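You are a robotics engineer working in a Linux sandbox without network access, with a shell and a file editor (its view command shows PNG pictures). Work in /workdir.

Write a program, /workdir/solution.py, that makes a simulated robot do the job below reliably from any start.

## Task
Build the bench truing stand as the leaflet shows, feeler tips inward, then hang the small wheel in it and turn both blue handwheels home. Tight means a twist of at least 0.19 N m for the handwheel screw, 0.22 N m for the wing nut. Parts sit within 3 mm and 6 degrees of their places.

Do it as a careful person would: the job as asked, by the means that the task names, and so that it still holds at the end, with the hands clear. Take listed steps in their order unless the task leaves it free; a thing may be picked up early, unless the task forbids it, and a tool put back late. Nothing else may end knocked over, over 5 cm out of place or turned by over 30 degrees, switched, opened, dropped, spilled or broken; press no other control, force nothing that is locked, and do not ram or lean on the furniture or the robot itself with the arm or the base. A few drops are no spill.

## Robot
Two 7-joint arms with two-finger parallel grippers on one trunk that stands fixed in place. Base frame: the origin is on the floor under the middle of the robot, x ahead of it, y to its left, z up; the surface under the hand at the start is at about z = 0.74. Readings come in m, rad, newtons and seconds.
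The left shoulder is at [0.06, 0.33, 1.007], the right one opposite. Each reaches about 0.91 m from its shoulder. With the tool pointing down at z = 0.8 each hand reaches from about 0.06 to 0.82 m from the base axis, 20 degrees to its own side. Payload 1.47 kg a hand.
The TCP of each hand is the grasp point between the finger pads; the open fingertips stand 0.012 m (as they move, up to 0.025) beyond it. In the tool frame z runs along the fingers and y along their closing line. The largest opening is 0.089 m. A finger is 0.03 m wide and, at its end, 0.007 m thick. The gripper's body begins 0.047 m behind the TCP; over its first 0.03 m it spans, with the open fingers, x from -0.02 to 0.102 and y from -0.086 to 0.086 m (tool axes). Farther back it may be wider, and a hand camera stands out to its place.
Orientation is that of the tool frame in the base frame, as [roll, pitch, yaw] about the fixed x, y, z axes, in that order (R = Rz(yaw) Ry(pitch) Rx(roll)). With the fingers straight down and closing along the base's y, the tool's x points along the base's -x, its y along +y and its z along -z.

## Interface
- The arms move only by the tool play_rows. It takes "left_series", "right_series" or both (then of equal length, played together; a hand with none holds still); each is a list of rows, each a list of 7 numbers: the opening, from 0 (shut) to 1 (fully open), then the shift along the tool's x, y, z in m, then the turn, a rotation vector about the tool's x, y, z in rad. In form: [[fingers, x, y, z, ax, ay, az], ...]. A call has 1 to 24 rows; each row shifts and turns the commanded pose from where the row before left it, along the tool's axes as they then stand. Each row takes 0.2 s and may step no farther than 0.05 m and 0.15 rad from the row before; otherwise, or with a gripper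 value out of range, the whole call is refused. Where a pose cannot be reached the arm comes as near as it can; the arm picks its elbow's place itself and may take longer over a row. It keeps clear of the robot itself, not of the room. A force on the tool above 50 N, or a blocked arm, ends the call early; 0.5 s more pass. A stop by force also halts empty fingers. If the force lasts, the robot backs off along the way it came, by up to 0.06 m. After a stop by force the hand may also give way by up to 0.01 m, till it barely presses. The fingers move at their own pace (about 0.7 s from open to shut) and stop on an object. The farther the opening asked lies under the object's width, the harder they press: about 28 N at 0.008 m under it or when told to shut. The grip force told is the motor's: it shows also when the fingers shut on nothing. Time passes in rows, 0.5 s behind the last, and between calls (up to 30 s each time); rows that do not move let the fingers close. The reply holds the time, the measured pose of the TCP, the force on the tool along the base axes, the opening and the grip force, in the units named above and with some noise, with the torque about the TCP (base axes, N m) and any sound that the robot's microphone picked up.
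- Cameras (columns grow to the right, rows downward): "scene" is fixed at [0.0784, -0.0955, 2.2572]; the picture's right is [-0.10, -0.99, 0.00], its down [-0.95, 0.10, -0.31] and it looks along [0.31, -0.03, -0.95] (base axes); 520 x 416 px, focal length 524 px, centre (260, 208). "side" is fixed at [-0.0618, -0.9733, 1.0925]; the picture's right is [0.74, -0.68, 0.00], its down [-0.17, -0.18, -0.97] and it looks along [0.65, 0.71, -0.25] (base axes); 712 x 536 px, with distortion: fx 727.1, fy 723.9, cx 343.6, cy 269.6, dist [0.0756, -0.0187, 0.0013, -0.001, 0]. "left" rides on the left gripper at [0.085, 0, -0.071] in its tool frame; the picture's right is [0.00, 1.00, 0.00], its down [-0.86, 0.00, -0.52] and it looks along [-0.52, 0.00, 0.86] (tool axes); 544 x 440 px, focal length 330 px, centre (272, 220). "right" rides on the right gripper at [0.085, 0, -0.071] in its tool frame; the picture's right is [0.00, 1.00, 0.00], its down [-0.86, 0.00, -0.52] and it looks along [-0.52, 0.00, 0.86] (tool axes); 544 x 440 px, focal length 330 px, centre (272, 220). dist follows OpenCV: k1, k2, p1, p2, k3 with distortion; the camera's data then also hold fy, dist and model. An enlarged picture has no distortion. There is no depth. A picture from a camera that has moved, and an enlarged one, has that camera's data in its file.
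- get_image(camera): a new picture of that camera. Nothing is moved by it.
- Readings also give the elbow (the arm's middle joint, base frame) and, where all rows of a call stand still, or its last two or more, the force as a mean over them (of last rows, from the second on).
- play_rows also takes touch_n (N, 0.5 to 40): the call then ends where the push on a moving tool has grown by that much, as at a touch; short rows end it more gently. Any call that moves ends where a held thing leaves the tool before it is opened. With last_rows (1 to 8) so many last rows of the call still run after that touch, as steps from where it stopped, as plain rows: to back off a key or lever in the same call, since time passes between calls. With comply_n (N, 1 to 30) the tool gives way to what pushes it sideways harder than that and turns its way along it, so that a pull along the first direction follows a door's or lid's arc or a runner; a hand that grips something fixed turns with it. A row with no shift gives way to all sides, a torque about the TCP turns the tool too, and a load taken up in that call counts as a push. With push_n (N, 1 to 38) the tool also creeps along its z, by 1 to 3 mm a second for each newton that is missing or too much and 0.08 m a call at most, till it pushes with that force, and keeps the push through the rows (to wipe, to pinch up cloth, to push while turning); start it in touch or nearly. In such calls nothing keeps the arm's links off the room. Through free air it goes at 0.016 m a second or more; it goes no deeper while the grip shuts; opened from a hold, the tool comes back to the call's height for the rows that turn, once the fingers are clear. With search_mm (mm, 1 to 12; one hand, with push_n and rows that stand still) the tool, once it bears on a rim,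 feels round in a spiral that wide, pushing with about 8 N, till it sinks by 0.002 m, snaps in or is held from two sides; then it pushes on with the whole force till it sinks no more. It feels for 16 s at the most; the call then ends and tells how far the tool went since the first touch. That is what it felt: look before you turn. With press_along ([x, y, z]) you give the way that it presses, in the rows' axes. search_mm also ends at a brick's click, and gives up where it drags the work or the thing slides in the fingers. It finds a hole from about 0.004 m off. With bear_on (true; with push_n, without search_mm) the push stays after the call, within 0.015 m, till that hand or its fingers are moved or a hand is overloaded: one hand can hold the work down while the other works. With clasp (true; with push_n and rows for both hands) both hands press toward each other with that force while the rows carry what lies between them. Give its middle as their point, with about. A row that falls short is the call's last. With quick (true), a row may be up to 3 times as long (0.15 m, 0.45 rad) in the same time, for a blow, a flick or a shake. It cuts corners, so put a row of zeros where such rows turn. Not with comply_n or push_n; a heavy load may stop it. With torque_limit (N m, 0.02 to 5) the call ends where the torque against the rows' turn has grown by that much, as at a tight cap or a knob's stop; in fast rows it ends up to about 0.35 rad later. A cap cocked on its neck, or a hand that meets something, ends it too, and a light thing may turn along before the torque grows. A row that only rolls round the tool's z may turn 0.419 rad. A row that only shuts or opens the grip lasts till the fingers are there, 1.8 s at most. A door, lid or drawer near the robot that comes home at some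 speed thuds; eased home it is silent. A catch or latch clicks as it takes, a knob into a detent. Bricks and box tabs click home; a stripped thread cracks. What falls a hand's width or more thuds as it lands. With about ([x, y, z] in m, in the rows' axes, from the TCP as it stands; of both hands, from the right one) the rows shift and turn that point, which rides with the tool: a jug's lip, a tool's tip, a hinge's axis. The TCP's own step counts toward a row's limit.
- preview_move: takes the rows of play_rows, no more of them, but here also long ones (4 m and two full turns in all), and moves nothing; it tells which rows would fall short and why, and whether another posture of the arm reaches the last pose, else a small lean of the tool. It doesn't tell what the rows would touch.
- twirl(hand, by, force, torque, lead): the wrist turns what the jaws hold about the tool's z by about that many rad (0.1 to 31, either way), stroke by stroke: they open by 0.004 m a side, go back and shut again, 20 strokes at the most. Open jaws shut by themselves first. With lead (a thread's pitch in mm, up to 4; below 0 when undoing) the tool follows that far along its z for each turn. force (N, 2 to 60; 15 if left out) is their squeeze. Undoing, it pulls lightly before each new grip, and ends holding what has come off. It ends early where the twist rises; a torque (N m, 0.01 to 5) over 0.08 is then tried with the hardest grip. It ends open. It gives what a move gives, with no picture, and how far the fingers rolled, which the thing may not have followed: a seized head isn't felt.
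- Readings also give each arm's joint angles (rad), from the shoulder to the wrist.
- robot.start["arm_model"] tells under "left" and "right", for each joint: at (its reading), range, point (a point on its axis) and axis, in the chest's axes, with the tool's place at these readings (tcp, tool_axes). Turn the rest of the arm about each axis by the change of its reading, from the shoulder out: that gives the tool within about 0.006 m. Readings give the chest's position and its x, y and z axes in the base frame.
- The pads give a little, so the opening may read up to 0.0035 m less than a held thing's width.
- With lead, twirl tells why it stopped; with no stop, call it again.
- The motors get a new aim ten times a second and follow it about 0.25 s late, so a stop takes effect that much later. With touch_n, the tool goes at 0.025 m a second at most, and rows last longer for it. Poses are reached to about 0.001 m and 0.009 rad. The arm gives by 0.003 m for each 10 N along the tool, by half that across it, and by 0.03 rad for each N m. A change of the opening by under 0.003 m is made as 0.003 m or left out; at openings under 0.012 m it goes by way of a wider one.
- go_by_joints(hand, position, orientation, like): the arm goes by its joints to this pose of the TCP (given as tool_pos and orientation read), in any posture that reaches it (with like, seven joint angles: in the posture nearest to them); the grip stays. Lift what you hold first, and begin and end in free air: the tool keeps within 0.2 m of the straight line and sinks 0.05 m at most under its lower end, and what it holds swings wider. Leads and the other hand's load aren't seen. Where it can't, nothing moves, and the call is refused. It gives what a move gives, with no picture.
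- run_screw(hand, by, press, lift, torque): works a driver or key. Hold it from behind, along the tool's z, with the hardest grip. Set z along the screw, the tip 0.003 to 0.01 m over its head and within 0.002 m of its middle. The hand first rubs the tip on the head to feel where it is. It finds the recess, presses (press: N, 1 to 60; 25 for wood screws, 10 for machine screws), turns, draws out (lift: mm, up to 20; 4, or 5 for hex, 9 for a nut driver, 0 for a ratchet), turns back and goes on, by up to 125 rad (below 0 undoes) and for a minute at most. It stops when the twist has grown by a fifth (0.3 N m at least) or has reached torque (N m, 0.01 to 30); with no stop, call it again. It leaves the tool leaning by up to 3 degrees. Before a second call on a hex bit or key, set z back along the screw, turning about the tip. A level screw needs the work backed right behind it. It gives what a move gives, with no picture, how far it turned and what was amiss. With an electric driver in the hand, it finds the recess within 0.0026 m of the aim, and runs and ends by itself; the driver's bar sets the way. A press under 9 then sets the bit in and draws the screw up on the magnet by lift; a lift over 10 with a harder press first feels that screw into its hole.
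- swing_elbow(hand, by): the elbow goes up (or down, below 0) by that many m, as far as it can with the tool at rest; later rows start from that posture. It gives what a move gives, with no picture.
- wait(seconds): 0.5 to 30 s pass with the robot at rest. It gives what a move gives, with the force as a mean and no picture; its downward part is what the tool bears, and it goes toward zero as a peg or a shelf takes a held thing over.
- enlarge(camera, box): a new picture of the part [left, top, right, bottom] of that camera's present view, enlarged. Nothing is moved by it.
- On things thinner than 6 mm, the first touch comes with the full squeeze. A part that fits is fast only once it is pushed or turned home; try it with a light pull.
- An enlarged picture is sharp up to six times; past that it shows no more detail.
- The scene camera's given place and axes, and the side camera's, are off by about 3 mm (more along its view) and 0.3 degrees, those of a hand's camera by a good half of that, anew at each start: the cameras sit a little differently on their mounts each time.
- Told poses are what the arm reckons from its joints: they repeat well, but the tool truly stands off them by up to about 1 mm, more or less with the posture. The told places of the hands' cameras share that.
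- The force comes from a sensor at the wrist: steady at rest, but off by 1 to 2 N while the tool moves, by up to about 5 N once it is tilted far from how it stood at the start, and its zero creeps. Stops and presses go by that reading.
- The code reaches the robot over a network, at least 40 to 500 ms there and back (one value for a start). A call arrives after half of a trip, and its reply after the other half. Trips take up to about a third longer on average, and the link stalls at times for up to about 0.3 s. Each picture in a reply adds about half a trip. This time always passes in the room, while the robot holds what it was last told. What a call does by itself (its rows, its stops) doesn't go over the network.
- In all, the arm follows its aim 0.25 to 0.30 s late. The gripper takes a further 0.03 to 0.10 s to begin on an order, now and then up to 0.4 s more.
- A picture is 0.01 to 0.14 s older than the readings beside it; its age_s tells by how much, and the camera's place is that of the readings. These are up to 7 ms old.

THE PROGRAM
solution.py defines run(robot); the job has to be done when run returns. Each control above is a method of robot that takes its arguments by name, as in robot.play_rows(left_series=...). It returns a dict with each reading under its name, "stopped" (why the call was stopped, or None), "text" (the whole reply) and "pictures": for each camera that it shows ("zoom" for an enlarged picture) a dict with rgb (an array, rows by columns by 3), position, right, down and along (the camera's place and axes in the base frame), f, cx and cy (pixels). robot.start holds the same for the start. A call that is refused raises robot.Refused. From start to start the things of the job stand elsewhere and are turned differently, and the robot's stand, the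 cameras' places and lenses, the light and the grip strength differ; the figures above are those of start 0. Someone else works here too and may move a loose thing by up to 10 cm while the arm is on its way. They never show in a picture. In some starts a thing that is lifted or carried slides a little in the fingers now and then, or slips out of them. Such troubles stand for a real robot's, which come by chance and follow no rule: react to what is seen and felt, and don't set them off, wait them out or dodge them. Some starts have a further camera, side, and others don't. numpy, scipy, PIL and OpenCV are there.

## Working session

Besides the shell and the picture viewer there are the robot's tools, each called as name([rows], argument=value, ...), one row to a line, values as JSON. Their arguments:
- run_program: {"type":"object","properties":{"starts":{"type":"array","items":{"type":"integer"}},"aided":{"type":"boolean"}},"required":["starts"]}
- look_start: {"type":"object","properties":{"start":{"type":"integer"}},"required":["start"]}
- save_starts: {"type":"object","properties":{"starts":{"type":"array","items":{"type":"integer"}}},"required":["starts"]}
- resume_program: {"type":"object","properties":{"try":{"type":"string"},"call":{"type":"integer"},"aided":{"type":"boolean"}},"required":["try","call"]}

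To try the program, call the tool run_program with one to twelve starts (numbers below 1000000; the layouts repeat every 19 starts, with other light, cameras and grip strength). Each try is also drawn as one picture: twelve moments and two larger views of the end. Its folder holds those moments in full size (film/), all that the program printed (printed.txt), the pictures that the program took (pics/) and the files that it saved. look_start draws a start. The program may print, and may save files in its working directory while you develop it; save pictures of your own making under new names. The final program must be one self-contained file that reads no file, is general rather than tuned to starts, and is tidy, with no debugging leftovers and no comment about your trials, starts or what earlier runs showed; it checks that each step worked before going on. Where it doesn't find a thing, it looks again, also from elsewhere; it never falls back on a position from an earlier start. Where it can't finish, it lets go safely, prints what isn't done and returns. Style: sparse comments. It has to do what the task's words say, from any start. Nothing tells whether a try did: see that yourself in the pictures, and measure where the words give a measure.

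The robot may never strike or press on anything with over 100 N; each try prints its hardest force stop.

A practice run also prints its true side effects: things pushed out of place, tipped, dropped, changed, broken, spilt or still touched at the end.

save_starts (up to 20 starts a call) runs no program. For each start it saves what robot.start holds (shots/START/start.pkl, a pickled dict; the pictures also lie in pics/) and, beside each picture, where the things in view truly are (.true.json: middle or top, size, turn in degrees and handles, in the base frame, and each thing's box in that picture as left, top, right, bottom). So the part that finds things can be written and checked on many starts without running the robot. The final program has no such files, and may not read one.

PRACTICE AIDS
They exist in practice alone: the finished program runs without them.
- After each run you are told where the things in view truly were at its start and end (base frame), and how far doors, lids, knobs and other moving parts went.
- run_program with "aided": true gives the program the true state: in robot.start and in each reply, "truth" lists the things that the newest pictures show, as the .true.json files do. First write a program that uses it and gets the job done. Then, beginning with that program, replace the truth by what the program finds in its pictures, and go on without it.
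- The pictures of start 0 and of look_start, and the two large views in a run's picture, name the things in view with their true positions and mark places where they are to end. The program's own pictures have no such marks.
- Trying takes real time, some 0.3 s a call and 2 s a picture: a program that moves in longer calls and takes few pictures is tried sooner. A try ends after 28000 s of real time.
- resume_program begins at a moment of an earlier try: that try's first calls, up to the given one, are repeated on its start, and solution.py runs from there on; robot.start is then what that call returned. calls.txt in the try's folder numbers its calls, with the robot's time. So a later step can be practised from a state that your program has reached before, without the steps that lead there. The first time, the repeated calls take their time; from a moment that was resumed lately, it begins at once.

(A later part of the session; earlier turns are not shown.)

```bash
cd /workdir; cat src/a_head.py src/b_shape.py src/c_hand.py src/c_parts.py
```

```text
"""Builds the bench truing stand, hangs the wheel in it and turns the handwheels home.

Lengths are in mm and poses are 4x4 matrices in the base frame; only the robot's own calls use metres.
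"""
import itertools
from collections import namedtuple

import cv2
import numpy as np
from scipy import fft
from scipy.spatial.transform import Rotation

TABLE = 740.0
X, Y, Z = np.eye(3)
PI = np.pi
rad = np.radians


class Trouble(Exception):
    """A step did not work."""


# ---------------------------------------------------------------- poses

def unit(v):
    v = np.asarray(v, float)
    return v / max(np.linalg.norm(v), 1e-9)


def norm(v):
    return float(np.linalg.norm(v))


def pose(p=(0, 0, 0), R=None):
    T = np.eye(4)
    T[:3, 3] = p
    if R is not None:
        T[:3, :3] = R
    return T


def shift(x=0.0, y=0.0, z=0.0):
    return pose((x, y, z))


def turn(axis, angle=1.0):
    return pose(R=Rotation.from_rotvec(np.asarray(axis, float) * angle).as_matrix())


def level(x, y, z, yaw):
    return shift(x, y, z) @ turn(Z, yaw)


def frame(p, z, x):
    z = unit(z)
    x = unit(np.asarray(x) - z * np.dot(x, z))
    return pose(p, np.column_stack([x, np.cross(z, x), z]))


def inv(T):
    return pose(-T[:3, :3].T @ T[:3, 3], T[:3, :3].T)


def apply(T, P):
    return np.asarray(P, float) @ T[:3, :3].T + T[:3, 3]


def rotvec(R):
    return Rotation.from_matrix(R[:3, :3]).as_rotvec()


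def yaw_of(v):
    return float(np.arctan2(v[1], v[0]))


def heading(yaw):
    return np.array([np.cos(yaw), np.sin(yaw), 0.0])


def wrap(a, period=2 * PI):
    return (a + period / 2) % period - period / 2


def angle(a, b):
    return float(np.arccos(np.clip(np.dot(unit(a), unit(b)), -1, 1)))


def moved(T, d):
    return pose(T[:3, 3] + d, T[:3, :3])


def turned(T, rv, point):
    return pose(point) @ turn(rv) @ pose(-np.asarray(point)) @ T


def apart(A, B):
    return norm(A[:3, 3] - B[:3, 3]), norm(rotvec(A[:3, :3].T @ B[:3, :3]))


# ---------------------------------------------------------------- shapes

ALONG_X = frame((0, 0, 0), X, Y)
ALONG_Y = frame((0, 0, 0), -Y, X)


class Piece:
    """A convex solid and its edges: rows of start, end, the two faces' normals, and 'only as outline'."""

    def __init__(self, corners, planes, edges, colour, hull=None):
        self.corners, self.planes, self.edges, self.colour, self.hull = corners, planes, edges, colour, hull


def block(x0, x1, y0, y1, z0, z1):
    """A box, as the matrix that maps the cube from -1 to 1 onto it."""
    return pose(((x0 + x1) / 2, (y0 + y1) / 2, (z0 + z1) / 2), np.diag([x1 - x0, y1 - y0, z1 - z0]) / 2)


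def room(moving, fixed, cap=40.0):
    """For each of the moving boxes about the least distance from the fixed ones; below 0 where they overlap."""
    A, B = (np.ascontiguousarray(M.reshape(-1, 4, 4)[:, :3].transpose(1, 2, 0), np.float32) for M in (moving, fixed))
    least, near = np.full(A.shape[2], cap, np.float32), True
    for a, b in zip(A, B):
        near = near & (np.abs(a[3, :, None] - b[3]) - np.abs(b[:3]).sum(0) < cap + np.abs(a[:3]).sum(0)[:, None])
    i, j = np.nonzero(near)
    A, B = A[..., i], B[..., j]
    a, b = np.linalg.norm(A[:, :3], axis=0), np.linalg.norm(B[:, :3], axis=0)
    R = np.einsum('kin,kjn->ijn', A[:, :3] / a, B[:, :3] / b)
    t, S = np.einsum('kin,kn->in', A[:, :3] / a, B[:, 3] - A[:, 3]), np.abs(R)
    faces = np.maximum(np.abs(t) - a - (S * b).sum(1), np.abs((R * t[:, None]).sum(0)) - b - (S * a[:, None]).sum(0))
    p, q, a, t = [1, 2, 0], [2, 0, 1], a[:, None], t[:, None]
    edges = np.abs(t[q] * R[p] - t[p] * R[q]) - a[p] * S[q] - a[q] * S[p] - b[p] * S[:, q] - b[q] * S[:, p]
    edges = np.where(S < 0.999, edges / np.sqrt(np.maximum(1 - S * S, 1e-3)), -1e3)
    np.minimum.at(least, i, np.maximum(faces.max(0), edges.max((0, 1))))
    return least.reshape(moving.shape[:-2])


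def prism(outline, z0, z1, colour, T=None, taper=1.0, upper=None, smooth=False, drawn=True):
    T = np.eye(4) if T is None else T
    outline = np.asarray(outline, float)
    n, middle, after = len(outline), outline.mean(0), np.roll(outline, -1, 0)
    upper = middle + (outline - middle) * taper if upper is None else np.asarray(upper, float)
    if np.sum(outline[:, 0] * after[:, 1] - outline[:, 1] * after[:, 0]) < 0:
        outline, upper = outline[::-1], upper[::-1]
    low, top = apply(T, np.c_[outline, np.full(n, z0)]), apply(T, np.c_[upper, np.full(n, z1)])
    low2, top2 = np.roll(low, -1, 0), np.roll(top, -1, 0)
    sides = np.cross(low2 - low, top - low)
    sides /= np.linalg.norm(sides, axis=1)[:, None]
    up = np.tile(T[:3, 2], (n, 1))
    normals, on = np.vstack([sides, -up[0], up[0]]), np.vstack([low, low[0], top[0]])
    edges = np.vstack([np.c_[low, low2, sides, -up, np.zeros(n)], np.c_[top, top2, sides, up, np.zeros(n)],
                       np.c_[low, top, sides, np.roll(sides, 1, 0), np.full(n, smooth)]])
    (x0, y0), (x1, y1) = outline.min(0), outline.max(0)
    return Piece(np.vstack([low, top]), np.c_[normals, np.sum(normals * on, 1)], edges[:3 * n * drawn], colour,
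                 T @ block(x0, x1, y0, y1, z0, z1))


def oblong(x0, x1, y0, y1):
    return [(x0, y0), (x1, y0), (x1, y1), (x0, y1)]


def box(x0, x1, y0, y1, z0, z1, colour, **more):
    return prism(oblong(x0, x1, y0, y1), z0, z1, colour, **more)


def circle(r, n, x=0.0, y=0.0, phase=0.0):
    a = phase + np.arange(n) * 2 * PI / n
    return np.c_[x + r * np.cos(a), y + r * np.sin(a)]


def rod(r, z0, z1, colour, x=0.0, y=0.0, n=20, **more):
    return prism(circle(r * (1 + 3.3 / n ** 2), n, x, y), z0, z1, colour, smooth=True, **more)


def mark(outline, z, colour, T=None, facing=1):
    """The rim of a hole in a flat face."""
    T = np.eye(4) if T is None else T
    a = apply(T, np.c_[outline, np.full(len(outline), z)])
    up = np.tile(facing * T[:3, 2], (len(a), 1))
    return Piece(a[:0], None, np.c_[a, np.roll(a, -1, 0), up, up, np.zeros(len(a))], colour)


def hoop(r0, r1, half, colour, n=36):
    pieces, a = [], np.arange(n + 1) * 2 * PI / n
    grow = 1 + 3.3 / n ** 2
    for i in range(n):
        u, v = np.array([np.cos(a[i:i + 2]), np.sin(a[i:i + 2])]).T * grow
        piece = prism([r0 * u, r1 * u, r1 * v, r0 * v], -half, half, colour)
        piece.edges = piece.edges[[1, 3, 5, 7]]
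        pieces.append(piece)
    return pieces


class Shape:
    """A thing made of convex pieces, with points along its edges."""

    def __init__(self, pieces, step=4.0):
        self.solids = [p for p in pieces if p.planes is not None]
        self.planes = np.vstack([p.planes for p in self.solids])
        self.starts = np.cumsum([0] + [len(p.planes) for p in self.solids[:-1]])
        self.corners = np.vstack([p.corners for p in self.solids])
        self.middle = (self.corners.min(0) + self.corners.max(0)) / 2
        self.radius = np.linalg.norm(self.corners - self.middle, axis=1).max()
        self.colour = pieces[0].colour
        main = np.vstack([p.corners for p in self.solids if p.colour == self.colour])
        self.core = (main.min(0) + main.max(0)) / 2
        edges = np.vstack([p.edges for p in pieces])
        colours = np.concatenate([[p.colour] * len(p.edges) for p in pieces])
        length = np.linalg.norm(edges[:, 3:6] - edges[:, :3], axis=1)
        count = np.maximum(1, np.round(length / step)).astype(int)
        self.index = np.repeat(np.arange(len(edges)), count)
        self.share = np.concatenate([(np.arange(k) + 0.5) / k for k in count])
        e = edges[self.index]
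        P, n1, n2 = e[:, :3] + self.share[:, None] * (e[:, 3:6] - e[:, :3]), e[:, 6:9], e[:, 9:12]
        sharp = np.sum(n1 * n2, 1) < 0.5
        beyond = self.depth(P + 0.4 * (n1 + n2)) < 0
        seam = (self.depth(P + 0.4 * n1 - 0.15 * n2) < 0) | (self.depth(P + 0.4 * n2 - 0.15 * n1) < 0)
        keep = ~(sharp & seam & ~beyond) & (self.depth(P) > -0.3)
        self.index, self.share, e = self.index[keep], self.share[keep], e[keep]
        self.points, self.n1, self.n2, self.smooth = P[keep], n1[keep], n2[keep], e[:, 12] > 0
        self.tangents = (e[:, 3:6] - e[:, :3]) / length[self.index, None]
        self.weights = np.minimum(1.0, (length / count)[self.index] / step)
        self.colours = colours[self.index]

    def depth(self, P):
        """About the distance of each point from the surface; below 0 inside."""
        d = P @ self.planes[:, :3].T - self.planes[:, 3]
        return np.maximum.reduceat(d, self.starts, axis=1).min(1)

    def hides(self, eye, P):
        ray = P - eye
        t = np.clip(ray @ (self.middle - eye) / np.sum(ray * ray, 1), 0, 1)
        near = np.linalg.norm(eye + t[:, None] * ray - self.middle, axis=1) < self.radius
        hidden = np.zeros(len(P), bool)
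        if near.any():
            rate = (ray[near] @ self.planes[:, :3].T).astype(np.float32)
            t = (self.planes[:, 3] - self.planes[:, :3] @ eye).astype(np.float32) / np.where(rate == 0, 1e-9, rate)
            enter = np.maximum.reduceat(np.where(rate < 0, t, 0), self.starts, axis=1)
            leave = np.minimum.reduceat(np.where(rate >= 0, t, 1), self.starts, axis=1)
            hidden[near] = (enter < leave).any(1)
        return hidden

# ---------------------------------------------------------------- the hand

WIDEST = 88.8
MOUNT = frame((85, 0, -71), (-0.518, 0, 0.8553), Y)
FINGER = Shape([box(-14.6, 14.6, 0, 2.24, -46, -3.5, 'black'),
                box(-14.6, 14.6, 0, 2.24, -3.5, -1.6, 'black', upper=oblong(-12.7, 12.7, 0, 2.24)),
                box(-15.26, 15.26, 2.24, 8.47, -47, -2.3, 'black', upper=oblong(-15.26, 15.26, 2.24, 6.88)),
                box(-15.26, 15.26, 2.24, 6.88, -2.3, 0, 'black', upper=oblong(-13, 13, 2.24, 6.88)),
                box(-7.1, 7.1, 2.24, 14.15, -47, -11.4, 'black'),
                box(-17, 17, -1, 30, -80, -46, 'black', drawn=False)], 2.0)
FINGER_ROOM = Shape([box(-17, 17, -1, 9.5, -50, 1, 'black'), box(-9, 9, 0, 16, -50, -9, 'black'),
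                     box(-18, 18, -1, 50, -85, -46, 'black')], 50)


def tip(gap):
    """How far the fingertips stand beyond the TCP."""
    return np.sqrt(55 ** 2 - (gap / 2 - 8.935) ** 2) - 30.04


def fingers(gap, shape=FINGER):
    return [(shape, turn(Z, a) @ shift(0, gap / 2, tip(gap))) for a in (0, PI)]


def hand_hull(gap):
    """Boxes round the hand; the first four are the fingers, the others carry a margin."""
    t, a, knuckle = tip(gap), gap / 2, 54 + 0.45 * gap - 0.0009 * gap ** 2
    pair = [block(-15.3, 15.3, a, a + 7.5, t - 47, t), block(-7, 7, a, a + 14, t - 47, t - 11)]
    return np.array([*pair, *(turn(Z, PI) @ pair),
                     block(-16, 16, -a - 25, a + 25, -60, t - 47), block(-12, 12, -knuckle, knuckle, -90, t - 55),
                     block(-27, 27, -52, 52, -120, -45), block(-38, 38, -48, 48, -180, -100),
                     block(-57, 0, -18, 18, -118, -78), block(-41, 41, -41, 41, -292, -180),
                     MOUNT @ block(-15, 15, -15, 15, -27, 3), block(30, 88, -8, 8, -127, -84)])
# ---------------------------------------------------------------- the parts

class Kind:
    """A sort of thing: its shape, how it can lie, which turns leave it alike, and how it can be held."""

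    def __init__(self, name, pieces, step, ups=(Z,), stored=None, parks=(), twins=(np.eye(4),), grips=(), centre=None,
                 hull=None, lift=30.0, sway=0.0, hangs=False, thread=None):
        self.name, self.shape, self.twins = name, Shape(pieces, step), np.array(twins)
        self.stored, self.lift, self.sway, self.round = stored, lift, sway, len(twins) > 2
        self.turns, self.thread = self.twins[:1] if hangs else self.twins, thread
        self.hull = np.array([p.hull for p in self.shape.solids] if hull is None else hull)
        self.centre = self.shape.middle if centre is None else np.array(centre, float)
        self.rests, self.parks = [self.resting(up) for up in ups], [self.resting(up) for up in parks]
        if stored:
            self.rests.insert(0, moved(self.resting(stored[0]), stored[1] * Z))
        self.grips = [g for g in grips if room(g.pose @ hand_hull(g.width + g.slack), self.hull).min() > 0 or self.round]

    def nearest(self, T, U):
        """That twin of the pose T which is turned most like U."""
        twins = T @ self.twins
        T = twins[np.argmax(np.sum(twins[:, :3, :3] * U[:3, :3], (1, 2)))]
        return frame(T[:3, 3], T[:3, 2], U[:3, 0]) if self.round else T

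    def plain(self, T):
        """The same pose; that of a round thing on edge, with its x upward."""
        return frame(T[:3, 3], T[:3, 2], Z) if self.round and abs(T[2, 2]) < 0.97 else T

    def alike(self, T, U, off, twist):
        core = pose(self.shape.core)
        return np.all(np.less(apart(self.nearest(T, U) @ core, U @ core), (off, twist)))

    def resting(self, up):
        """Its pose on the plane z = 0, with that direction of its own upward."""
        T = inv(frame(self.shape.core, up, X if abs(unit(up)[0]) < 0.7 else Z))
        return moved(T, -apply(T, self.shape.corners)[:, 2].min() * Z)


class Grip:
    """The tool's pose in the frame of a thing. Only one that `mounts` it suits its place on the stand."""

    def __init__(self, at, width, depth, cost, mounts, slack):
        self.pose, self.width, self.depth, self.cost, self.mounts, self.slack = at, width, depth, cost, mounts, slack


# The twist to aim for, the strokes in steps of ten degrees, and how far the open hand draws back between strokes.
Thread = namedtuple('Thread', 'lead travel twist strokes clear')


def grips(point, closing, down, width, depth, pitches=(0,), leans=(0,), cost=0.0, mounts=True, slack=14.0, edge=None):
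    """Grips whose fingertips reach `depth` past the point.

    With `edge`, the point lies that far off the pads' middle, and it is their lowest corner that reaches so deep.
    """
    out = []
    for pitch, lean, y in itertools.product(rad(pitches), rad(leans), (closing, -closing)):
        z = apply(turn(closing, pitch), down)
        at = frame(point, z, np.cross(y, z)) @ turn(X, lean)
        aside, reach = 0.0, depth
        if edge is not None:
            aside = -edge * (np.sign(np.dot(at[:3, 0], down)) if pitch else np.dot(y, closing))
            reach = (depth - (15.3 - edge) * abs(np.sin(pitch))) / np.cos(pitch)
        out.append(Grip(at @ shift(aside, 0, reach - tip(width)), width, depth, cost + 4 * abs(lean), mounts, slack))
    return out


def tilted(a, b, degrees):
    return a * np.cos(rad(degrees)) + b * np.sin(rad(degrees))


def spins(n):
    return [turn(Z, 2 * PI * k / n) for k in range(n)]


STUDS = ((-150, 60), (150, 60), (0, -80))
PLATE, FOOT = 26.0, 32.0

BASE = Kind('base', [
    box(-180, 180, 30, 90, 20, 25.3, 'green'), box(-25, 25, -100, 30, 20, 25.3, 'green'),
    box(-50, 50, -15, 15, 20, 25.3, 'green'), box(-189.5, 189.5, -109.5, 109.5, 0, 20, 'wood'),
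    *(rod(4, 25.3, 44.5, 'steel', x, y, 10) for x, y in STUDS),
    *(rod(4, 25.3, 36.5, 'any', x, y, 10) for x, y in ((-105, 60), (105, 60), (0, -40)))], 8)

LEAN = shift(0, 0, 1) @ turn(Y, rad(31))
LEAFLET = Kind('leaflet', [box(0, 2, -210, 210, 0, 308, 'paper', T=LEAN)], 15,
               hull=[LEAN @ block(-3, 5, -212, 212, 0, 311), LEAN @ block(0, 90, -140, 140, 0, 311),
                     block(60, 190, -140, 140, 0, 100), block(0, 190, -212, 212, 0, 4)])

TRAY = Kind('tray', [
    box(-110, 110, -57.5, 57.5, 0, 10, 'wood'),
    *(rod(11, 10, 28, 'wood', -88.5, y, 8, drawn=False) for y in (-28, 28)),
    *(rod(3.5, 10, 21, 'wood', x, y, 6, drawn=False) for x in (-24.5, 30.5, 85.5) for y in (-28, 28))], 8)

CRADLE = Kind('cradle', [box(-30, 62, -30, 30, 0, 4, 'wood'), box(10, 57, -21, 21, 4, 36, 'wood')], 8)

CHOCK = Kind('chock', [box(-51, 51, -76, 76, 0, 10, 'wood'), box(-27, 27, -70, 70, 10, 43, 'wood')], 8)

UPRIGHT = Kind('upright', [
    box(-88, 22, -20, 20, 0, 5.7, 'green'), box(-73.6, -68.5, -12.9, 12.9, 5.7, 137.5, 'green'),
    prism(circle(14.4, 6, 0, 150), -80, -62.4, 'green', ALONG_X), box(-103, -97.2, -17.8, 17.8, 118, 145.4, 'green'),
    box(-102.9, -73.6, -12.7, 12.7, 112, 118, 'green'),
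    *(box(-103, -97.2, s * 4.6, s * 17.8, 145.4, 151.8, 'green') for s in (1, -1)),
    *(box(-103, -97.2, s * 4.6, s * 17.8, 151.8, 165.7, 'green', upper=oblong(-99.3, -97.1, s * 14, s * 18))
      for s in (1, -1)),
    *(mark(circle(4.55, 12, x), 5.7, 'green') for x in (0, -45)),
    mark(circle(7.1, 16, 0, 150), -62.4, 'green', ALONG_X)], 4,
    ups=(Z, Y, -Y, tilted(X, Z, 7), tilted(-X, -Z, 27)), parks=(Z,), centre=(-62, 0, 75),
    grips=grips((-82.7, 0, 145), X, -Z, 40.6, 17, (0, -15, 15, -30, 30, -45, 45, -60, 60))
    + grips((-71, 0, 85), Y, -Z, 25.8, 10, (-110, -90, -70, -55, 55, 70, 90, 110), cost=1, mounts=False))

BAR = Kind('gauge bar', [
    box(-13.9, 13.9, -16, 68, 0, 5.2, 'black'), box(-45.9, 45.9, 68, 91.6, 0, 5.2, 'black'),
    *(box(x - 9.6, x + 9.6, 70.4, 89.6, 5.2, 21.3, 'black') for x in (-35, 35)),
    *(mark(circle(7.6, 4, x, 80, PI / 4), 21.3, 'black') for x in (-35, 35)),
    *(mark(circle(4.65, 12, 0, y), 5.2, 'black') for y in (0, 40))], 3,
    ups=(Z, tilted(-Z, Y, 10)), parks=(Z,), centre=(0, 58, 5),
    grips=grips((0, 22, 5), X, -Z, 28, 4.2) + grips((0, 50, 5), X, -Z, 28, 4.2, cost=2)
    + sum((grips((x, 80, 17), X, -Z, 20, 4, (0, -15, 15, -25, 25), cost=4) for x in (-35, 35)), []))

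WASHER = Kind('washer', [rod(11.9, 0, 2, 'steel', n=28), mark(circle(5, 16), 2, 'steel')], 2, stored=(Z, 18),
              twins=spins(24),
              grips=grips((0, 0, 1), Y, -Z, 24, 4, slack=12)
              + grips((0, 0, 1), Y, -Z, 24, 5.5, (10, 20), cost=0.5, slack=12, edge=7)
              + grips((0, 0, 1), Y, -Z, 24, 0.4, cost=4, slack=8))

WING = np.array([(7, 2.5), (12, 4.2), (19.8, 14.1), (18.9, 20.7), (13.1, 21.65), (6.1, 11)])
NUT = Kind('wing nut', [
    rod(7.8, 0, 11, 'brass'), mark(circle(4.7, 12), 0, 'brass', facing=-1), mark(circle(4.7, 12), 11, 'brass'),
    *(prism(WING * (s, 1), -1.57, 1.57, 'brass', ALONG_Y) for s in (1, -1))], 1.5,
    ups=(Y, tilted(Y, X, 15), tilted(Y, -X, 15), Z, tilted(Y, -Z, 32), -Z), parks=(Z, Y),
    twins=spins(2), centre=(0, 0, 8), sway=0.42, thread=Thread(1.25, 10.8, 0.33, (18,), 11),
    grips=grips((0, 0, 17), Y, -Z, 3.1, 3.5, slack=11)
    + grips((0, 0, 21), X, -Y, 39.6, 6.9, mounts=False, slack=11)
    + grips((0, 0, 21), X, -Y, 39.4, 6.9, leans=(-5, 5, -10, 10, -15, 15), cost=0.5, mounts=False, slack=11)
    + grips((0, 0, 17.4), X, -Y, 39.6, 6.9, (0, -10, 10, -20, 20, -30, 30), cost=1, mounts=False, slack=8, edge=9)
    + grips((0, 0, 10.8), Z, -Y, 21.6, 6.9, leans=(0, -7, 7, -15, 15), cost=1, mounts=False, slack=9)
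    + sum((grips((s * 3.9, 0, 11.9), tilted(s * X, Z, 38), -Y, 34.4, 6.9, (0, -10, 10, -20, 20, -30, 30), cost=2,
                 mounts=False, slack=9, edge=6) for s in (1, -1)), []))

FEELER = Kind('feeler', [
    box(-4.8, 4.8, -4.8, 4.8, 0, 69.6, 'red'), rod(3, 4.8, 14, 'steel', 0, 61, 10, T=ALONG_X),
    rod(3, 14, 18.5, 'steel', 0, 61, 10, T=ALONG_X, taper=0.3)], 2.5,
    ups=(Z, Y, -Y, X, tilted(-X, Z, 12)), parks=(Z,), centre=(0, 0, 35), lift=35.0,
    grips=[g for g in grips((0, 0, 60), Y, -Z, 10, 10, (0, -15, 15, -30, 30, -45, 45))
           if angle((g.pose @ MOUNT)[:3, 3] - 60 * Z, Z) > 0.4]
    + grips((0, 0, 40), X, -Z, 10, 4, (-90, 90), cost=1, mounts=False))

LOBES = circle(1, 42) * (26.4 + 1.58 * np.cos(np.arange(42) * PI / 3))[:, None]
SCREW = Kind('handwheel', [
    prism(LOBES, -7, 7, 'blue', smooth=True), rod(8.9, 7, 9.2, 'blue', n=12), rod(6.6, 9.2, 47.5, 'any', n=16),
    rod(6.33, 47.5, 62, 'any', n=16), mark(circle(20, 24), -7, 'blue', facing=-1)], 3,
    ups=(tilted(X, -Z, 20), Z), stored=(X, 5.7), twins=spins(14), centre=(0, 0, 18),
    thread=Thread(2.0, 20, 0.3, (30, 26, 22, 18, 13, 9), 0),
    grips=grips((0, 0, 0), Y, Z, 54, 8, (0, -25, 25, -35, 35, -50, 50, -70, 70, -90, 90)))

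WHEEL = Kind('wheel', [
    *hoop(101.8, 107, 12.7, 'black'), *hoop(98.7, 102.5, 7.8, 'black'), rod(11, -26, 26, 'any', n=12),
    *(rod(14.5, z, z + 8.6, 'any', n=12) for z in (26, -34.6)), rod(7.5, -45.3, 45.3, 'any', n=8),
    rod(3.8, -57.7, 57.7, 'any', n=8)], 8,
    ups=(tilted(Z, X, 24),), stored=(X, 10.5), twins=[a @ b for a in spins(18) for b in (np.eye(4), turn(X, PI))],
    hull=[*(T @ block(-104, 104, -28, 28, -13, 13) for T in spins(12)[:6]), block(-21, 21, -21, 21, -35, 35),
          block(-8, 8, -8, 8, -58, 58)], lift=50.0, hangs=True,
    grips=grips((102, 0, 0), Z, -X, 25.4, 13, (0, -20, 20, -40, 40)))

KIT = {BASE: 1, LEAFLET: 1, TRAY: 1, UPRIGHT: 2, BAR: 1, WASHER: 3, NUT: 3, FEELER: 2, WHEEL: 1, SCREW: 2}
HOLDERS = {SCREW: CRADLE, WHEEL: CHOCK}


class Site:
    """A place on the base. The thing goes in against `axis` and first meets its mate `entry` before its seat.

    The camera watches `span` round the thing's point `focus`.
    """

    def __init__(self, kind, seat, entry, focus, span, axis=Z):
        self.kind, self.seat, self.entry, self.focus, self.span, self.axis = kind, seat, entry, focus, span, axis
        self.thing = None


def sites():
    sides = level(-150, 60, PLATE, PI), level(150, 60, PLATE, 0)
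    return [*(Site(UPRIGHT, T, 18.5, (-25, 0, -10), 65) for T in sides),
            Site(BAR, shift(0, -80, PLATE), 18.5, (0, 30, -10), 70),
            *(Site(WASHER, shift(x, y, FOOT + 5), 7.5, (0, 0, -10), 40) for x, y in STUDS),
            *(Site(NUT, shift(x, y, 44.5), 0, (0, 0, -5), 40) for x, y in STUDS),
            *(Site(FEELER, level(x, 0, FOOT, yaw), 16, (0, 0, 15), 55) for x, yaw in ((-35, 0), (35, PI))),
            Site(WHEEL, frame((0, 60, PLATE + 150), X, Z), 22, (0, 0, 0), 95),
            *(Site(SCREW, T @ frame((-15, 0, 150), -X, Z), 14.5, (0, 0, 50), 55, T[:3, 0]) for T in sides)]
```

```bash
cd /workdir; cat src/d_vision.py src/d_wfit.py src/e_chain.py
```

```text
# ---------------------------------------------------------------- pictures

class View:
    """A picture from a hand's camera."""

    def __init__(self, picture, side, mount, white, gap):
        self.side, self.tool, self.mount, self.gap = side, camera_of(picture) @ inv(MOUNT), mount, gap
        self.f, self.centre = float(picture['f']), np.array([picture['cx'], picture['cy']], float)
        self.image = cv2.GaussianBlur(np.asarray(picture['rgb'], np.float32), (0, 0), 0.6) / np.float32(white)
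        self.size = np.array(self.image.shape[1::-1])
        self.maps = {}

    @property
    def pose(self):
        return self.tool @ self.mount

    @property
    def blocks(self):
        return [(shape, self.tool @ at) for shape, at in fingers(self.gap, FINGER_ROOM)]

    @property
    def eye(self):
        return self.pose[:3, 3]

    def project(self, P):
        Q = (np.asarray(P, float) - self.eye) @ self.pose[:3, :3]
        return self.centre + self.f * Q[..., :2] / np.maximum(Q[..., 2:], 1.0)

    def scale(self, p):
        return self.f / max(np.dot(p - self.eye, self.pose[:3, 2]), 20.0)

    def on_plane(self, uv, z):
        uv = np.asarray(uv, float)
        ray = np.concatenate([(uv - self.centre) / self.f, np.ones(uv.shape[:-1] + (1,))], -1) @ self.pose[:3, :3].T
        return self.eye + ray * (z - self.eye[2]) / np.minimum(ray[..., 2:], -1e-3)

    def inside(self, uv, margin=0):
        return np.all((uv >= margin) & (uv <= self.size - margin), axis=-1)

    def shows(self, p, margin=0):
        return np.dot(p - self.eye, self.pose[:3, 2]) > 40 and self.inside(self.project(p), margin * self.scale(p))

    def likeness(self, colour):
        if colour not in self.maps:
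            self.maps[colour] = colour_map(self.image, colour)
        return self.maps[colour]


def camera_of(picture):
    axes = np.column_stack([picture['right'], picture['down'], picture['along']])
    return pose(1000 * np.asarray(picture['position']), Rotation.from_matrix(axes).as_matrix())


def sample(image, uv):
    uv = (uv - 0.5).astype(np.float32)
    return cv2.remap(image, uv[..., 0], uv[..., 1], cv2.INTER_LINEAR, borderMode=cv2.BORDER_REPLICATE)


def ramp(x, a, b):
    return np.clip((x - a) / (b - a), 0, 1)


def colour_map(image, colour):
    """How much each pixel looks like that material, from 0 to 1; the bench's grey is about 128."""
    r, g, b = np.log(np.moveaxis(image, 2, 0) + 6)
    if colour == 'green':
        return ramp(g - r, 0.06, 0.18) * ramp(g - b, -0.05, 0.05)
    if colour == 'red':
        return ramp((r - g) - np.abs(g - b), 0.2, 0.5)
    if colour == 'blue':
        return ramp(b - r, 0.25, 0.45) * ramp(b - g, 0.0, 0.1)
    if colour == 'brass':
        return ramp((g - b) - (r - g), 0.3, 0.55) * ramp(r - g, 0.0, 0.1)
    if colour == 'wood':
        return ramp(r - b, 0.2, 0.4) * ramp(r - g, 0.6, 0.45) * ramp(r - g, 0.05, 0.12)
    if colour == 'black':
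        return ramp(np.maximum(np.maximum(r, g), b), 4.65, 4.25) * ramp(np.abs(r - b), 0.6, 0.35)
    if colour == 'paper':
        return ramp(g, 4.95, 5.2) * ramp(r - b, 0.4, 0.25)
    if colour == 'steel':
        return ramp(np.abs(r - b), 0.4, 0.2) * ramp(g - r, 0.18, 0.06) * ramp(g, 3.9, 4.3)
    return np.ones_like(g)


def share_of(colour, view, points):
    uv = view.project(points)
    return float(np.mean(sample(view.likeness(colour), uv[None]) * view.inside(uv)))


def white_of(pictures):
    """The colour of the grey bench in these pictures, over 128."""
    pixels = np.vstack([cv2.blur(np.asarray(p['rgb'], np.float32), (5, 5))[::4, ::4].reshape(-1, 3) for p in pictures])
    r, g, b = np.log(pixels.T + 1)
    grey = (pixels.max(1) > 55) & (pixels.max(1) < 235) & (np.abs(g - (r + b) / 2) < 0.07) & (b - r < 0.35)
    if grey.sum() < 200:
        return np.ones(3)
    grey &= r - b <= np.percentile((r - b)[grey], 45)
    return np.median(pixels[grey], 0) / 128


def visible_edges(shape, T, view, others):
    """The numbers of the edge points in view, and for each 0 on a crease, 1 before the thing itself, 2 on its outline."""
    eye = apply(inv(T), view.eye)
    ray = eye - shape.points
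    ray /= np.linalg.norm(ray, axis=1)[:, None]
    f1, f2 = np.sum(ray * shape.n1, 1), np.sum(ray * shape.n2, 1)
    outline = f1 * f2 < 0
    crease = (np.minimum(f1, f2) > 0.1) & ~shape.smooth
    i = np.flatnonzero(outline | crease)
    i = i[view.inside(view.project(apply(T, shape.points[i])), 3)]
    out = shape.n1[i] + shape.n2[i]
    lifted = shape.points[i] + 0.5 * ray[i] + 0.15 * out / np.linalg.norm(out, axis=1)[:, None]
    shown = ~shape.hides(eye, lifted)
    i, lifted = i[shown], lifted[shown]
    for other, at in others:
        shown = ~other.hides(apply(inv(at), view.eye), apply(inv(at) @ T, lifted))
        i, lifted = i[shown], lifted[shown]
    behind = lifted - 2 * shape.radius * ray[i]
    return i, outline[i] * (2 - shape.hides(eye, behind + (lifted - shape.points[i])))


def match_edges(shape, T, view, i, outline, reach):
    """Looks across each edge for its picture: gives points, normals, offsets in pixels, strengths."""
    P = apply(T, shape.points[i])
    uv = view.project(P)
    along = view.project(P + 0.1 * shape.tangents[i] @ T[:3, :3].T) - uv
    stretch = np.linalg.norm(along, axis=1) + 1e-9
    along /= stretch[:, None]
    normal = along[:, ::-1] * (1, -1)
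    outward = view.project(P + 0.1 * (shape.n1[i] + shape.n2[i]) @ T[:3, :3].T) - uv
    normal *= np.where(np.sum(normal * outward, 1) < 0, -1, 1)[:, None]
    scale = view.scale(P.mean(0))
    sigma = max(reach * scale, 1.0)
    pitch = max(0.5, sigma / 6)
    k = int(2.2 * sigma / pitch) + 6
    steps = np.arange(-k, k + 1) * pitch
    line = uv[:, None] + steps[None, :, None] * normal[:, None]
    profile = sum(sample(view.image, line + s * along[:, None]) for s in (-1.5, 0, 1.5)) / 3
    w = max(1, int(round(1 / pitch)))
    change = np.zeros(profile.shape[:2], np.float32)
    a, b = profile[:, 2 * w:], profile[:, :-2 * w]
    change[:, w:-w] = np.linalg.norm(a - b, axis=2) / (np.linalg.norm(a + b, axis=2) / 2 + 60)
    own = np.empty_like(change)
    for colour in set(shape.colours[i]):
        rows = shape.colours[i] == colour
        own[rows] = sample(view.likeness(colour), line[rows])
    far = max(1, int(round(2 / pitch)))
    within, without = np.roll(own, far, 1), np.roll(own, -far, 1)
    plain = (outline == 2) & ~np.isin(shape.colours[i], ('any', 'steel'))
    fits = np.where(outline[:, None], (0.15 + 0.85 * within) * (1 - 0.6 * without * plain[:, None]),
                    0.05 + 0.35 * np.maximum(within, without))
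    fits[outline == 1] *= 0.7
    strength = change ** 2 / (change ** 2 + 0.05 ** 2) * fits * view.inside(line, 1)
    peak = (change >= np.roll(change, 1, 1)) & (change > np.roll(change, -1, 1))
    peak[:, :far + 1] = peak[:, -far - 1:] = False
    best = np.argmax(peak * strength * np.sqrt(change) * np.exp(-0.5 * (steps / sigma) ** 2), 1)
    best = np.clip(best, 1, len(steps) - 2)
    rows = np.arange(len(i))
    lo, mid, hi = change[rows, best - 1], change[rows, best], change[rows, best + 1]
    offset = steps[best] + pitch * np.clip(0.5 * (lo - hi) / np.minimum(lo - 2 * mid + hi, -1e-6), -1, 1)
    weight = shape.weights[i] * np.minimum(1, stretch / (0.1 * scale))
    return P, normal, offset, (peak * strength)[rows, best], weight

def pulls(shape, T, view, seen, reach):
    """Edge points, how their misses change as they move, the misses, their trust, and the outline found and due."""
    i, outline = seen
    P, normal, miss, strength, weight = match_edges(shape, T, view, i, outline, reach)
    scale = view.scale(P.mean(0))
    Q = (P - view.eye) @ view.pose[:3, :3]
    slope = view.f / Q[:, 2:] * np.c_[normal, -np.sum(normal * Q[:, :2], 1) / Q[:, 2]] @ view.pose[:3, :3].T
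    sure = strength * weight / (1 + (miss / max(0.6 * reach * scale, 0.6)) ** 2) ** 2 / max(1, 0.24 * scale) ** 2
    due = weight * (outline == 2)
    return P, slope, miss, sure, np.array([np.sum((strength * due)[np.abs(miss) < max(1.2, 0.6 * scale)]), due.sum()])


def levers(P, slope, axes):
    return np.c_[slope @ axes[:3, :3], np.cross(P - axes[:3, 3], slope) @ axes[:3, :3]]


def nudge(step):
    return pose(step[:3]) @ turn(step[3:])


def fit(parts, T, views, spread, others=(), reaches=(3, 2, 1.3, 0.9, 0.6), axes=None):
    """Moves the parts, as one body at T, till their edges lie on those of the pictures.

    `spread` tells how far it may plausibly shift along and turn about the axes of the pose `axes`.
    Gives the pose and the share of its outline that the pictures bear out.
    """
    axes = pose(apply(T @ parts[0][1], parts[0][0].middle)) if axes is None else axes
    trust, gone, seen = 1 / np.square(spread), np.zeros(6), {}
    for number, reach in enumerate(reaches):
        H, b, outline = np.diag(trust), -trust * gone, np.array([0.0, 8.0])
        for (v, view), (k, (shape, offset)) in itertools.product(enumerate(views), enumerate(parts)):
            if number % 3 == 0:
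                rest = [(s, T @ at) for s, at in parts[:k] + parts[k + 1:]]
                seen[v, k] = visible_edges(shape, T @ offset, view, [*others, *rest, *view.blocks])
            if len(seen[v, k][0]) > 3:
                P, slope, miss, sure, share = pulls(shape, T @ offset, view, seen[v, k], reach)
                J = levers(P, slope, axes)
                H, b, outline = H + J.T @ (J * sure[:, None]), b + J.T @ (sure * miss), outline + share
        step = np.linalg.solve(H, b)
        T = axes @ nudge(step) @ inv(axes) @ T
        axes, gone = moved(axes, axes[:3, :3] @ step[:3]), gone + step
    return T, outline[0] / outline[1]


def adjust(things, views, mounts):
    """Fits the cameras' seats on the hands, the level things' places and each view's stance to all pictures at once."""
    sides, seats = list(mounts), dict(mounts)
    spread = [(1.7, 1.7, 2.5, 0.005, 0.005, 0.006)] * len(sides) + [(9, 9, 0.1, 0.002, 0.002, 0.1)] * len(things)
    trust = 1 / np.square(spread + [(0.5, 0.5, 0.5, 0.001, 0.001, 0.001)] * len(views))
    gone = np.zeros(trust.shape)
    for reach in (5, 3.5, 2.5, 1.5, 1, 0.8, 0.8):
        H, b = np.diag(trust.ravel()), -(trust * gone).ravel()
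        placed = [(t.kind.shape, t.pose) for t in things]
        for v, view in enumerate(views, len(spread)):
            for k, (shape, T) in enumerate(placed + [(s, view.tool @ at) for s, at in fingers(view.gap)]):
                loose = k < len(placed)
                seen = visible_edges(shape, T, view, placed[:k] + placed[k + 1:] + view.blocks if loose else ())
                if len(seen[0]) > 3 and shape.colour != 'paper':
                    P, slope, miss, sure, _ = pulls(shape, T, view, seen, reach if loose else reach / 2.5)
                    J = np.zeros((len(P), *trust.shape))
                    J[:, sides.index(view.side)] = -levers(P, slope, view.pose)
                    if loose:
                        J[:, len(sides) + k] = levers(P, slope, pose(things[k].middle))
                        J[:, v] = -levers(P, slope, view.tool)
                    J, sure = J.reshape(len(P), -1), sure * (1 if loose else 0.2)
                    H, b = H + J.T @ (J * sure[:, None]), b + J.T @ (sure * miss)
        gone += (steps := np.linalg.solve(H, b).reshape(-1, 6))
        seats = {side: seats[side] @ nudge(step) for side, step in zip(sides, steps)}
        for thing, step in zip(things, steps[len(sides):]):
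            thing.pose = pose(thing.middle) @ nudge(step) @ pose(-thing.middle) @ thing.pose
        for view, step in zip(views, steps[len(spread):]):
            view.tool, view.mount = view.tool @ nudge(step), seats[view.side]
    return seats


def alone(kind):
    return [(kind.shape, np.eye(4))]


def silhouette(shape, T, project, size, colour=None):
    """2 where the thing has that colour, 1 over the rest of it."""
    mask = np.zeros(size[::-1], np.uint8)
    corners = np.clip(16 * (project(apply(T, shape.corners)) - 0.5), -1e5, 1e5).astype(np.int32)
    outlines = np.split(corners, np.cumsum([len(piece.corners) for piece in shape.solids]))
    for value, k in sorted((1 + (piece.colour == colour), k) for k, piece in enumerate(shape.solids)):
        cv2.fillConvexPoly(mask, cv2.convexHull(outlines[k]), value, shift=4)
    return mask


def open_part(view, others, colour):
    """1 where the picture shows neither the fingers nor a known thing that could pass for this colour."""
    mask = np.zeros(view.image.shape[:2], np.uint8)
    for shape, T in [*view.blocks, *((s, T) for s, T in others if {colour, 'paper'} & set(s.colours))]:
        mask |= silhouette(shape, T, view.project, view.size)
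    return np.float32(1 - cv2.dilate(mask, np.ones((3, 3), np.uint8)))


def blobs(kind, view, free, z):
    """Patches of this kind's colour: their size against the thing's, and their place if they lie at height z."""
    mask = (view.likeness(kind.shape.colour) * free > 0.5).astype(np.uint8)
    _, _, stats, middles = cv2.connectedComponentsWithStats(cv2.morphologyEx(mask, cv2.MORPH_CLOSE, np.ones((3, 3))))
    places = view.on_plane(middles[1:] + 0.5, z)
    shares = [area / (view.scale(p) * kind.shape.radius) ** 2 for area, p in zip(stats[1:, 4], places)]
    return [(share, p) for p, share in zip(places, shares) if 0.04 < share < 5]


def sweep(kind, view, free, seed, rests, span, yaws=None, keep=2):
    """Tries each rest at each yaw within `span` of the seed, on a level plane laid into the picture."""
    shape = kind.shape
    cell = float(np.clip(shape.radius / 22, 0.7, 5))
    height = seed[2] + apply(rests[0], shape.core)[2]
    margin, reach = int(1.5 * shape.radius / cell) + 4, int(span / cell) + 1
    grid = seed[:2] + cell * np.stack(np.meshgrid(*[np.arange(-margin - reach, margin + reach + 1)] * 2), 2)
    uv = view.project(np.dstack([grid, np.full(grid.shape[:2], height)]))
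    blur = max(0.4 * cell * view.scale(seed), 0.3)
    flat = np.log(sample(cv2.GaussianBlur(view.image, (0, 0), blur), uv) + 25)
    slope = cv2.Sobel(flat, cv2.CV_32F, 1, 0) + 1j * cv2.Sobel(flat, cv2.CV_32F, 0, 1)
    grain = np.sum(slope ** 2, 2) / (np.sum(np.abs(slope) ** 2, 2) + 0.15)
    like = sample(cv2.GaussianBlur(view.likeness(shape.colour), (0, 0), blur), uv)
    size, side = [fft.next_fast_len(len(grid), True)] * 2, 2 * margin + 1
    field = fft.rfft2(np.float32([grain.real, grain.imag, like - 0.3] * (view.inside(uv, 2) * sample(free, uv))), size)

    def project(Q):
        return (view.on_plane(view.project(Q), height)[:, :2] - seed[:2]) / cell + margin + 0.5

    found, step = [], 4.5 * cell / shape.radius
    for number, rest in enumerate(rests):
        period = 2 * PI / np.sum(kind.twins[:, :3, :3] @ rest[2, :3] @ rest[2, :3] > 0.9999)
        for yaw in np.arange(0, period, step) if yaws is None else yaws:
            T = level(*seed, yaw) @ rest
            whole = silhouette(shape, T, project, (side, side), shape.colour).astype(np.float32)
            mask, soft = np.maximum(whole - 1, 0), cv2.GaussianBlur(np.sqrt(whole), (0, 0), 1.0)
            rim = cv2.Sobel(soft, cv2.CV_32F, 1, 0) + 1j * cv2.Sobel(soft, cv2.CV_32F, 0, 1)
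            rim = rim ** 2 / (np.abs(rim) + 1e-3) / (np.abs(rim).sum() + 1)
            halo = cv2.dilate(mask, np.ones((7, 7))) - mask
            fill = mask / (mask.sum() + 1) - 0.7 * halo / (halo.sum() + 1)
            template = fft.rfft2(np.float32([rim.real, rim.imag, fill]), size)
            response = fft.irfft2(np.sum(field * template.conj(), 0), size)[:2 * reach + 1, :2 * reach + 1].copy()
            for _ in range(keep if span > 2 * shape.radius else 1):
                _, score, _, at = cv2.minMaxLoc(response)
                found.append((score - 0.01 * number, moved(T, cell * np.r_[np.array(at) - reach, 0])))
                cv2.circle(response, at, int(shape.radius / cell), -1, -1)
    best = []
    for score, T in sorted(found, key=lambda c: -c[0]):
        if len(best) < keep and not any(kind.alike(T, U, 0.5 * shape.radius, 0.5) for _, U in best):
            best.append((score, T))
    if yaws is None:
        for k, (_, T) in enumerate(best):
            p = np.r_[apply(T, shape.core)[:2], seed[2]]
            best[k] = sweep(kind, view, free, p, [moved(T, -p)], 6 * cell, step * np.linspace(-0.9, 0.9, 7), 1)[0]
    return best
# ---------------------------------------------------------------- kinematics

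class Chain:
    """One arm's kinematics, for many poses at once."""

    def __init__(self, model, chest):
        self.at, self.limits = np.array(model['at']), np.array(model['range'])
        self.axes = np.array(model['axis']) @ chest[:3, :3].T
        self.points = apply(chest, 1000 * np.array(model['point']))
        self.tool = chest @ pose(1000 * np.array(model['tcp']), np.array(model['tool_axes']).T)
        self.shoulder = self.points[1]
        self.points[6] += self.axes[6] * np.dot(self.points[5] - self.points[6], self.axes[6])
        K = np.cross(np.eye(3), self.axes[:, None])
        self.skew = K, K @ K

    def forward(self, Q):
        T, axes, points = np.tile(np.eye(4), (len(Q), 1, 1)), [], []
        R, p = T[:, :3, :3], T[:, :3, 3]
        for j, a in enumerate((Q - self.at).T[..., None, None]):
            axes.append(R @ self.axes[j])
            points.append(R @ self.points[j] + p)
            R = R @ (np.eye(3) + np.sin(a) * self.skew[0][j] + (1 - np.cos(a)) * self.skew[1][j])
            p = points[-1] - R @ self.points[j]
        T[:, :3, :3], T[:, :3, 3] = R, p
        return T @ self.tool, np.stack(axes, 1), np.stack(points, 1)

    def solve(self, tools):
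        """Joints with the elbow up, the strain of that posture (infinite out of reach), and the joints' places."""
        p, z = tools[:, :3, 3], tools[:, :3, 2]
        out = p - 247 * z - self.shoulder
        spread = np.hypot(out[:, 0], out[:, 1])
        far = np.clip(np.hypot(spread - 70, out[:, 2]), 150, 640)
        Q, todo = np.zeros((len(p), 7)), np.arange(len(p))
        Q[:, 0] = np.arctan2(out[:, 1], out[:, 0]) * self.axes[0, 2]
        Q[:, 1] = np.arctan2(spread - 70, out[:, 2]) - np.arccos((far ** 2 - 34400) / (596 * far)) - 0.18
        Q[:, 3] = 3.54 - np.arccos((212000 - far ** 2) / 209200)
        Q[:, 5] = PI - Q[:, 1] - Q[:, 3]
        stiffness = np.diag([1, 1, 8, 1, 1, 1]) * 0.002
        for _ in range(20):
            T, axes, points = self.forward(Q[todo])
            error = np.c_[(p[todo] - T[:, :3, 3]) / 300, z[todo] - T[:, :3, 2]]
            J = np.concatenate([np.cross(axes, T[:, None, :3, 3] - points) / 300,
                                np.cross(axes, T[:, None, :3, 2])], 2)[:, :6]
            step = np.linalg.solve(J @ J.transpose(0, 2, 1) + stiffness, J @ error[..., None])[..., 0]
            Q[todo, :6] += step / np.maximum(1, np.abs(step).max(1, keepdims=True) / 0.4)
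            Q[:, 3] = np.maximum(Q[:, 3], 0.5)
            todo = todo[np.abs(error).max(1) > 0.001]
            if not len(todo):
                break
        T, axes, points = self.forward(Q)
        x0, x1 = T[:, :3, 0], tools[:, :3, 0]
        Q[:, 6] = np.arctan2(np.sum(np.cross(x0, x1) * axes[:, 6], 1), np.sum(x0 * x1, 1))
        spare = np.minimum(Q - self.limits[:, 0], self.limits[:, 1] - Q)
        spare[:, 3] = np.minimum(spare[:, 3], Q[:, 3] - 0.5)
        spare = spare[:, :6].min(1)
        strain = (ramp(spare, 0.5, 0.1) + 2 * ramp(np.abs(Q[:, 0]), 1.3, 2) + 2 * ramp(np.abs(Q[:, 2]), 0.1, 0.5)
                  + 2 * ramp(np.abs(Q[:, 4]), 1.5, 2.3) + 1.5 * ramp(Q[:, 5], 0.45, 0))
        strain[spare < 0.1] = strain[todo] = np.inf
        return Q, strain, points

    def track(self, q, path):
        """The joints along the path if each step moves them as little as it can, as far as that works."""
        Q = []
        for goal in path:
            for _ in range(4):
                T, axes, points = (a[0] for a in self.forward(q[None]))
                error = np.r_[(goal - T)[:3, 3] / 300, rotvec(goal[:3, :3] @ T[:3, :3].T)]
                J = np.c_[np.cross(axes, T[:3, 3] - points) / 300, axes]
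                for _ in range(2):
                    step = J @ np.linalg.solve(J.T @ J + 2e-4 * np.eye(6), error)
                    J[np.where(step < 0, q <= self.limits[:, 0], q >= self.limits[:, 1])] = 0
                    if J.any(1).all():
                        break
                q = np.clip(q + step / max(1, norm(step) / 0.3), *self.limits.T)
                if norm(step) < 0.2 and norm(error) < 0.2:
                    break
            else:
                break
            Q.append(q)
        return np.reshape(Q, (-1, 7))


def glide(A, B, shares, laps=0):
    """Poses on the straight way from A to B; the roll about the tool's z takes so many extra laps."""
    tip = np.cross(A[:3, 2], B[:3, 2])
    tip = unit(tip) * angle(A[:3, 2], B[:3, 2])
    roll = rotvec((turn(tip) @ A)[:3, :3].T @ B[:3, :3])[2] + 2 * PI * laps
    s = np.asarray(shares, float)[:, None]
    T = np.tile(np.eye(4), (len(s), 1, 1))
    T[:, :3, :3] = (Rotation.from_rotvec(s * tip) * Rotation.from_matrix(A[:3, :3])
                    * Rotation.from_rotvec(s * roll * Z)).as_matrix()
    T[:, :3, 3] = A[:3, 3] + s * (B[:3, 3] - A[:3, 3])
    return T
```

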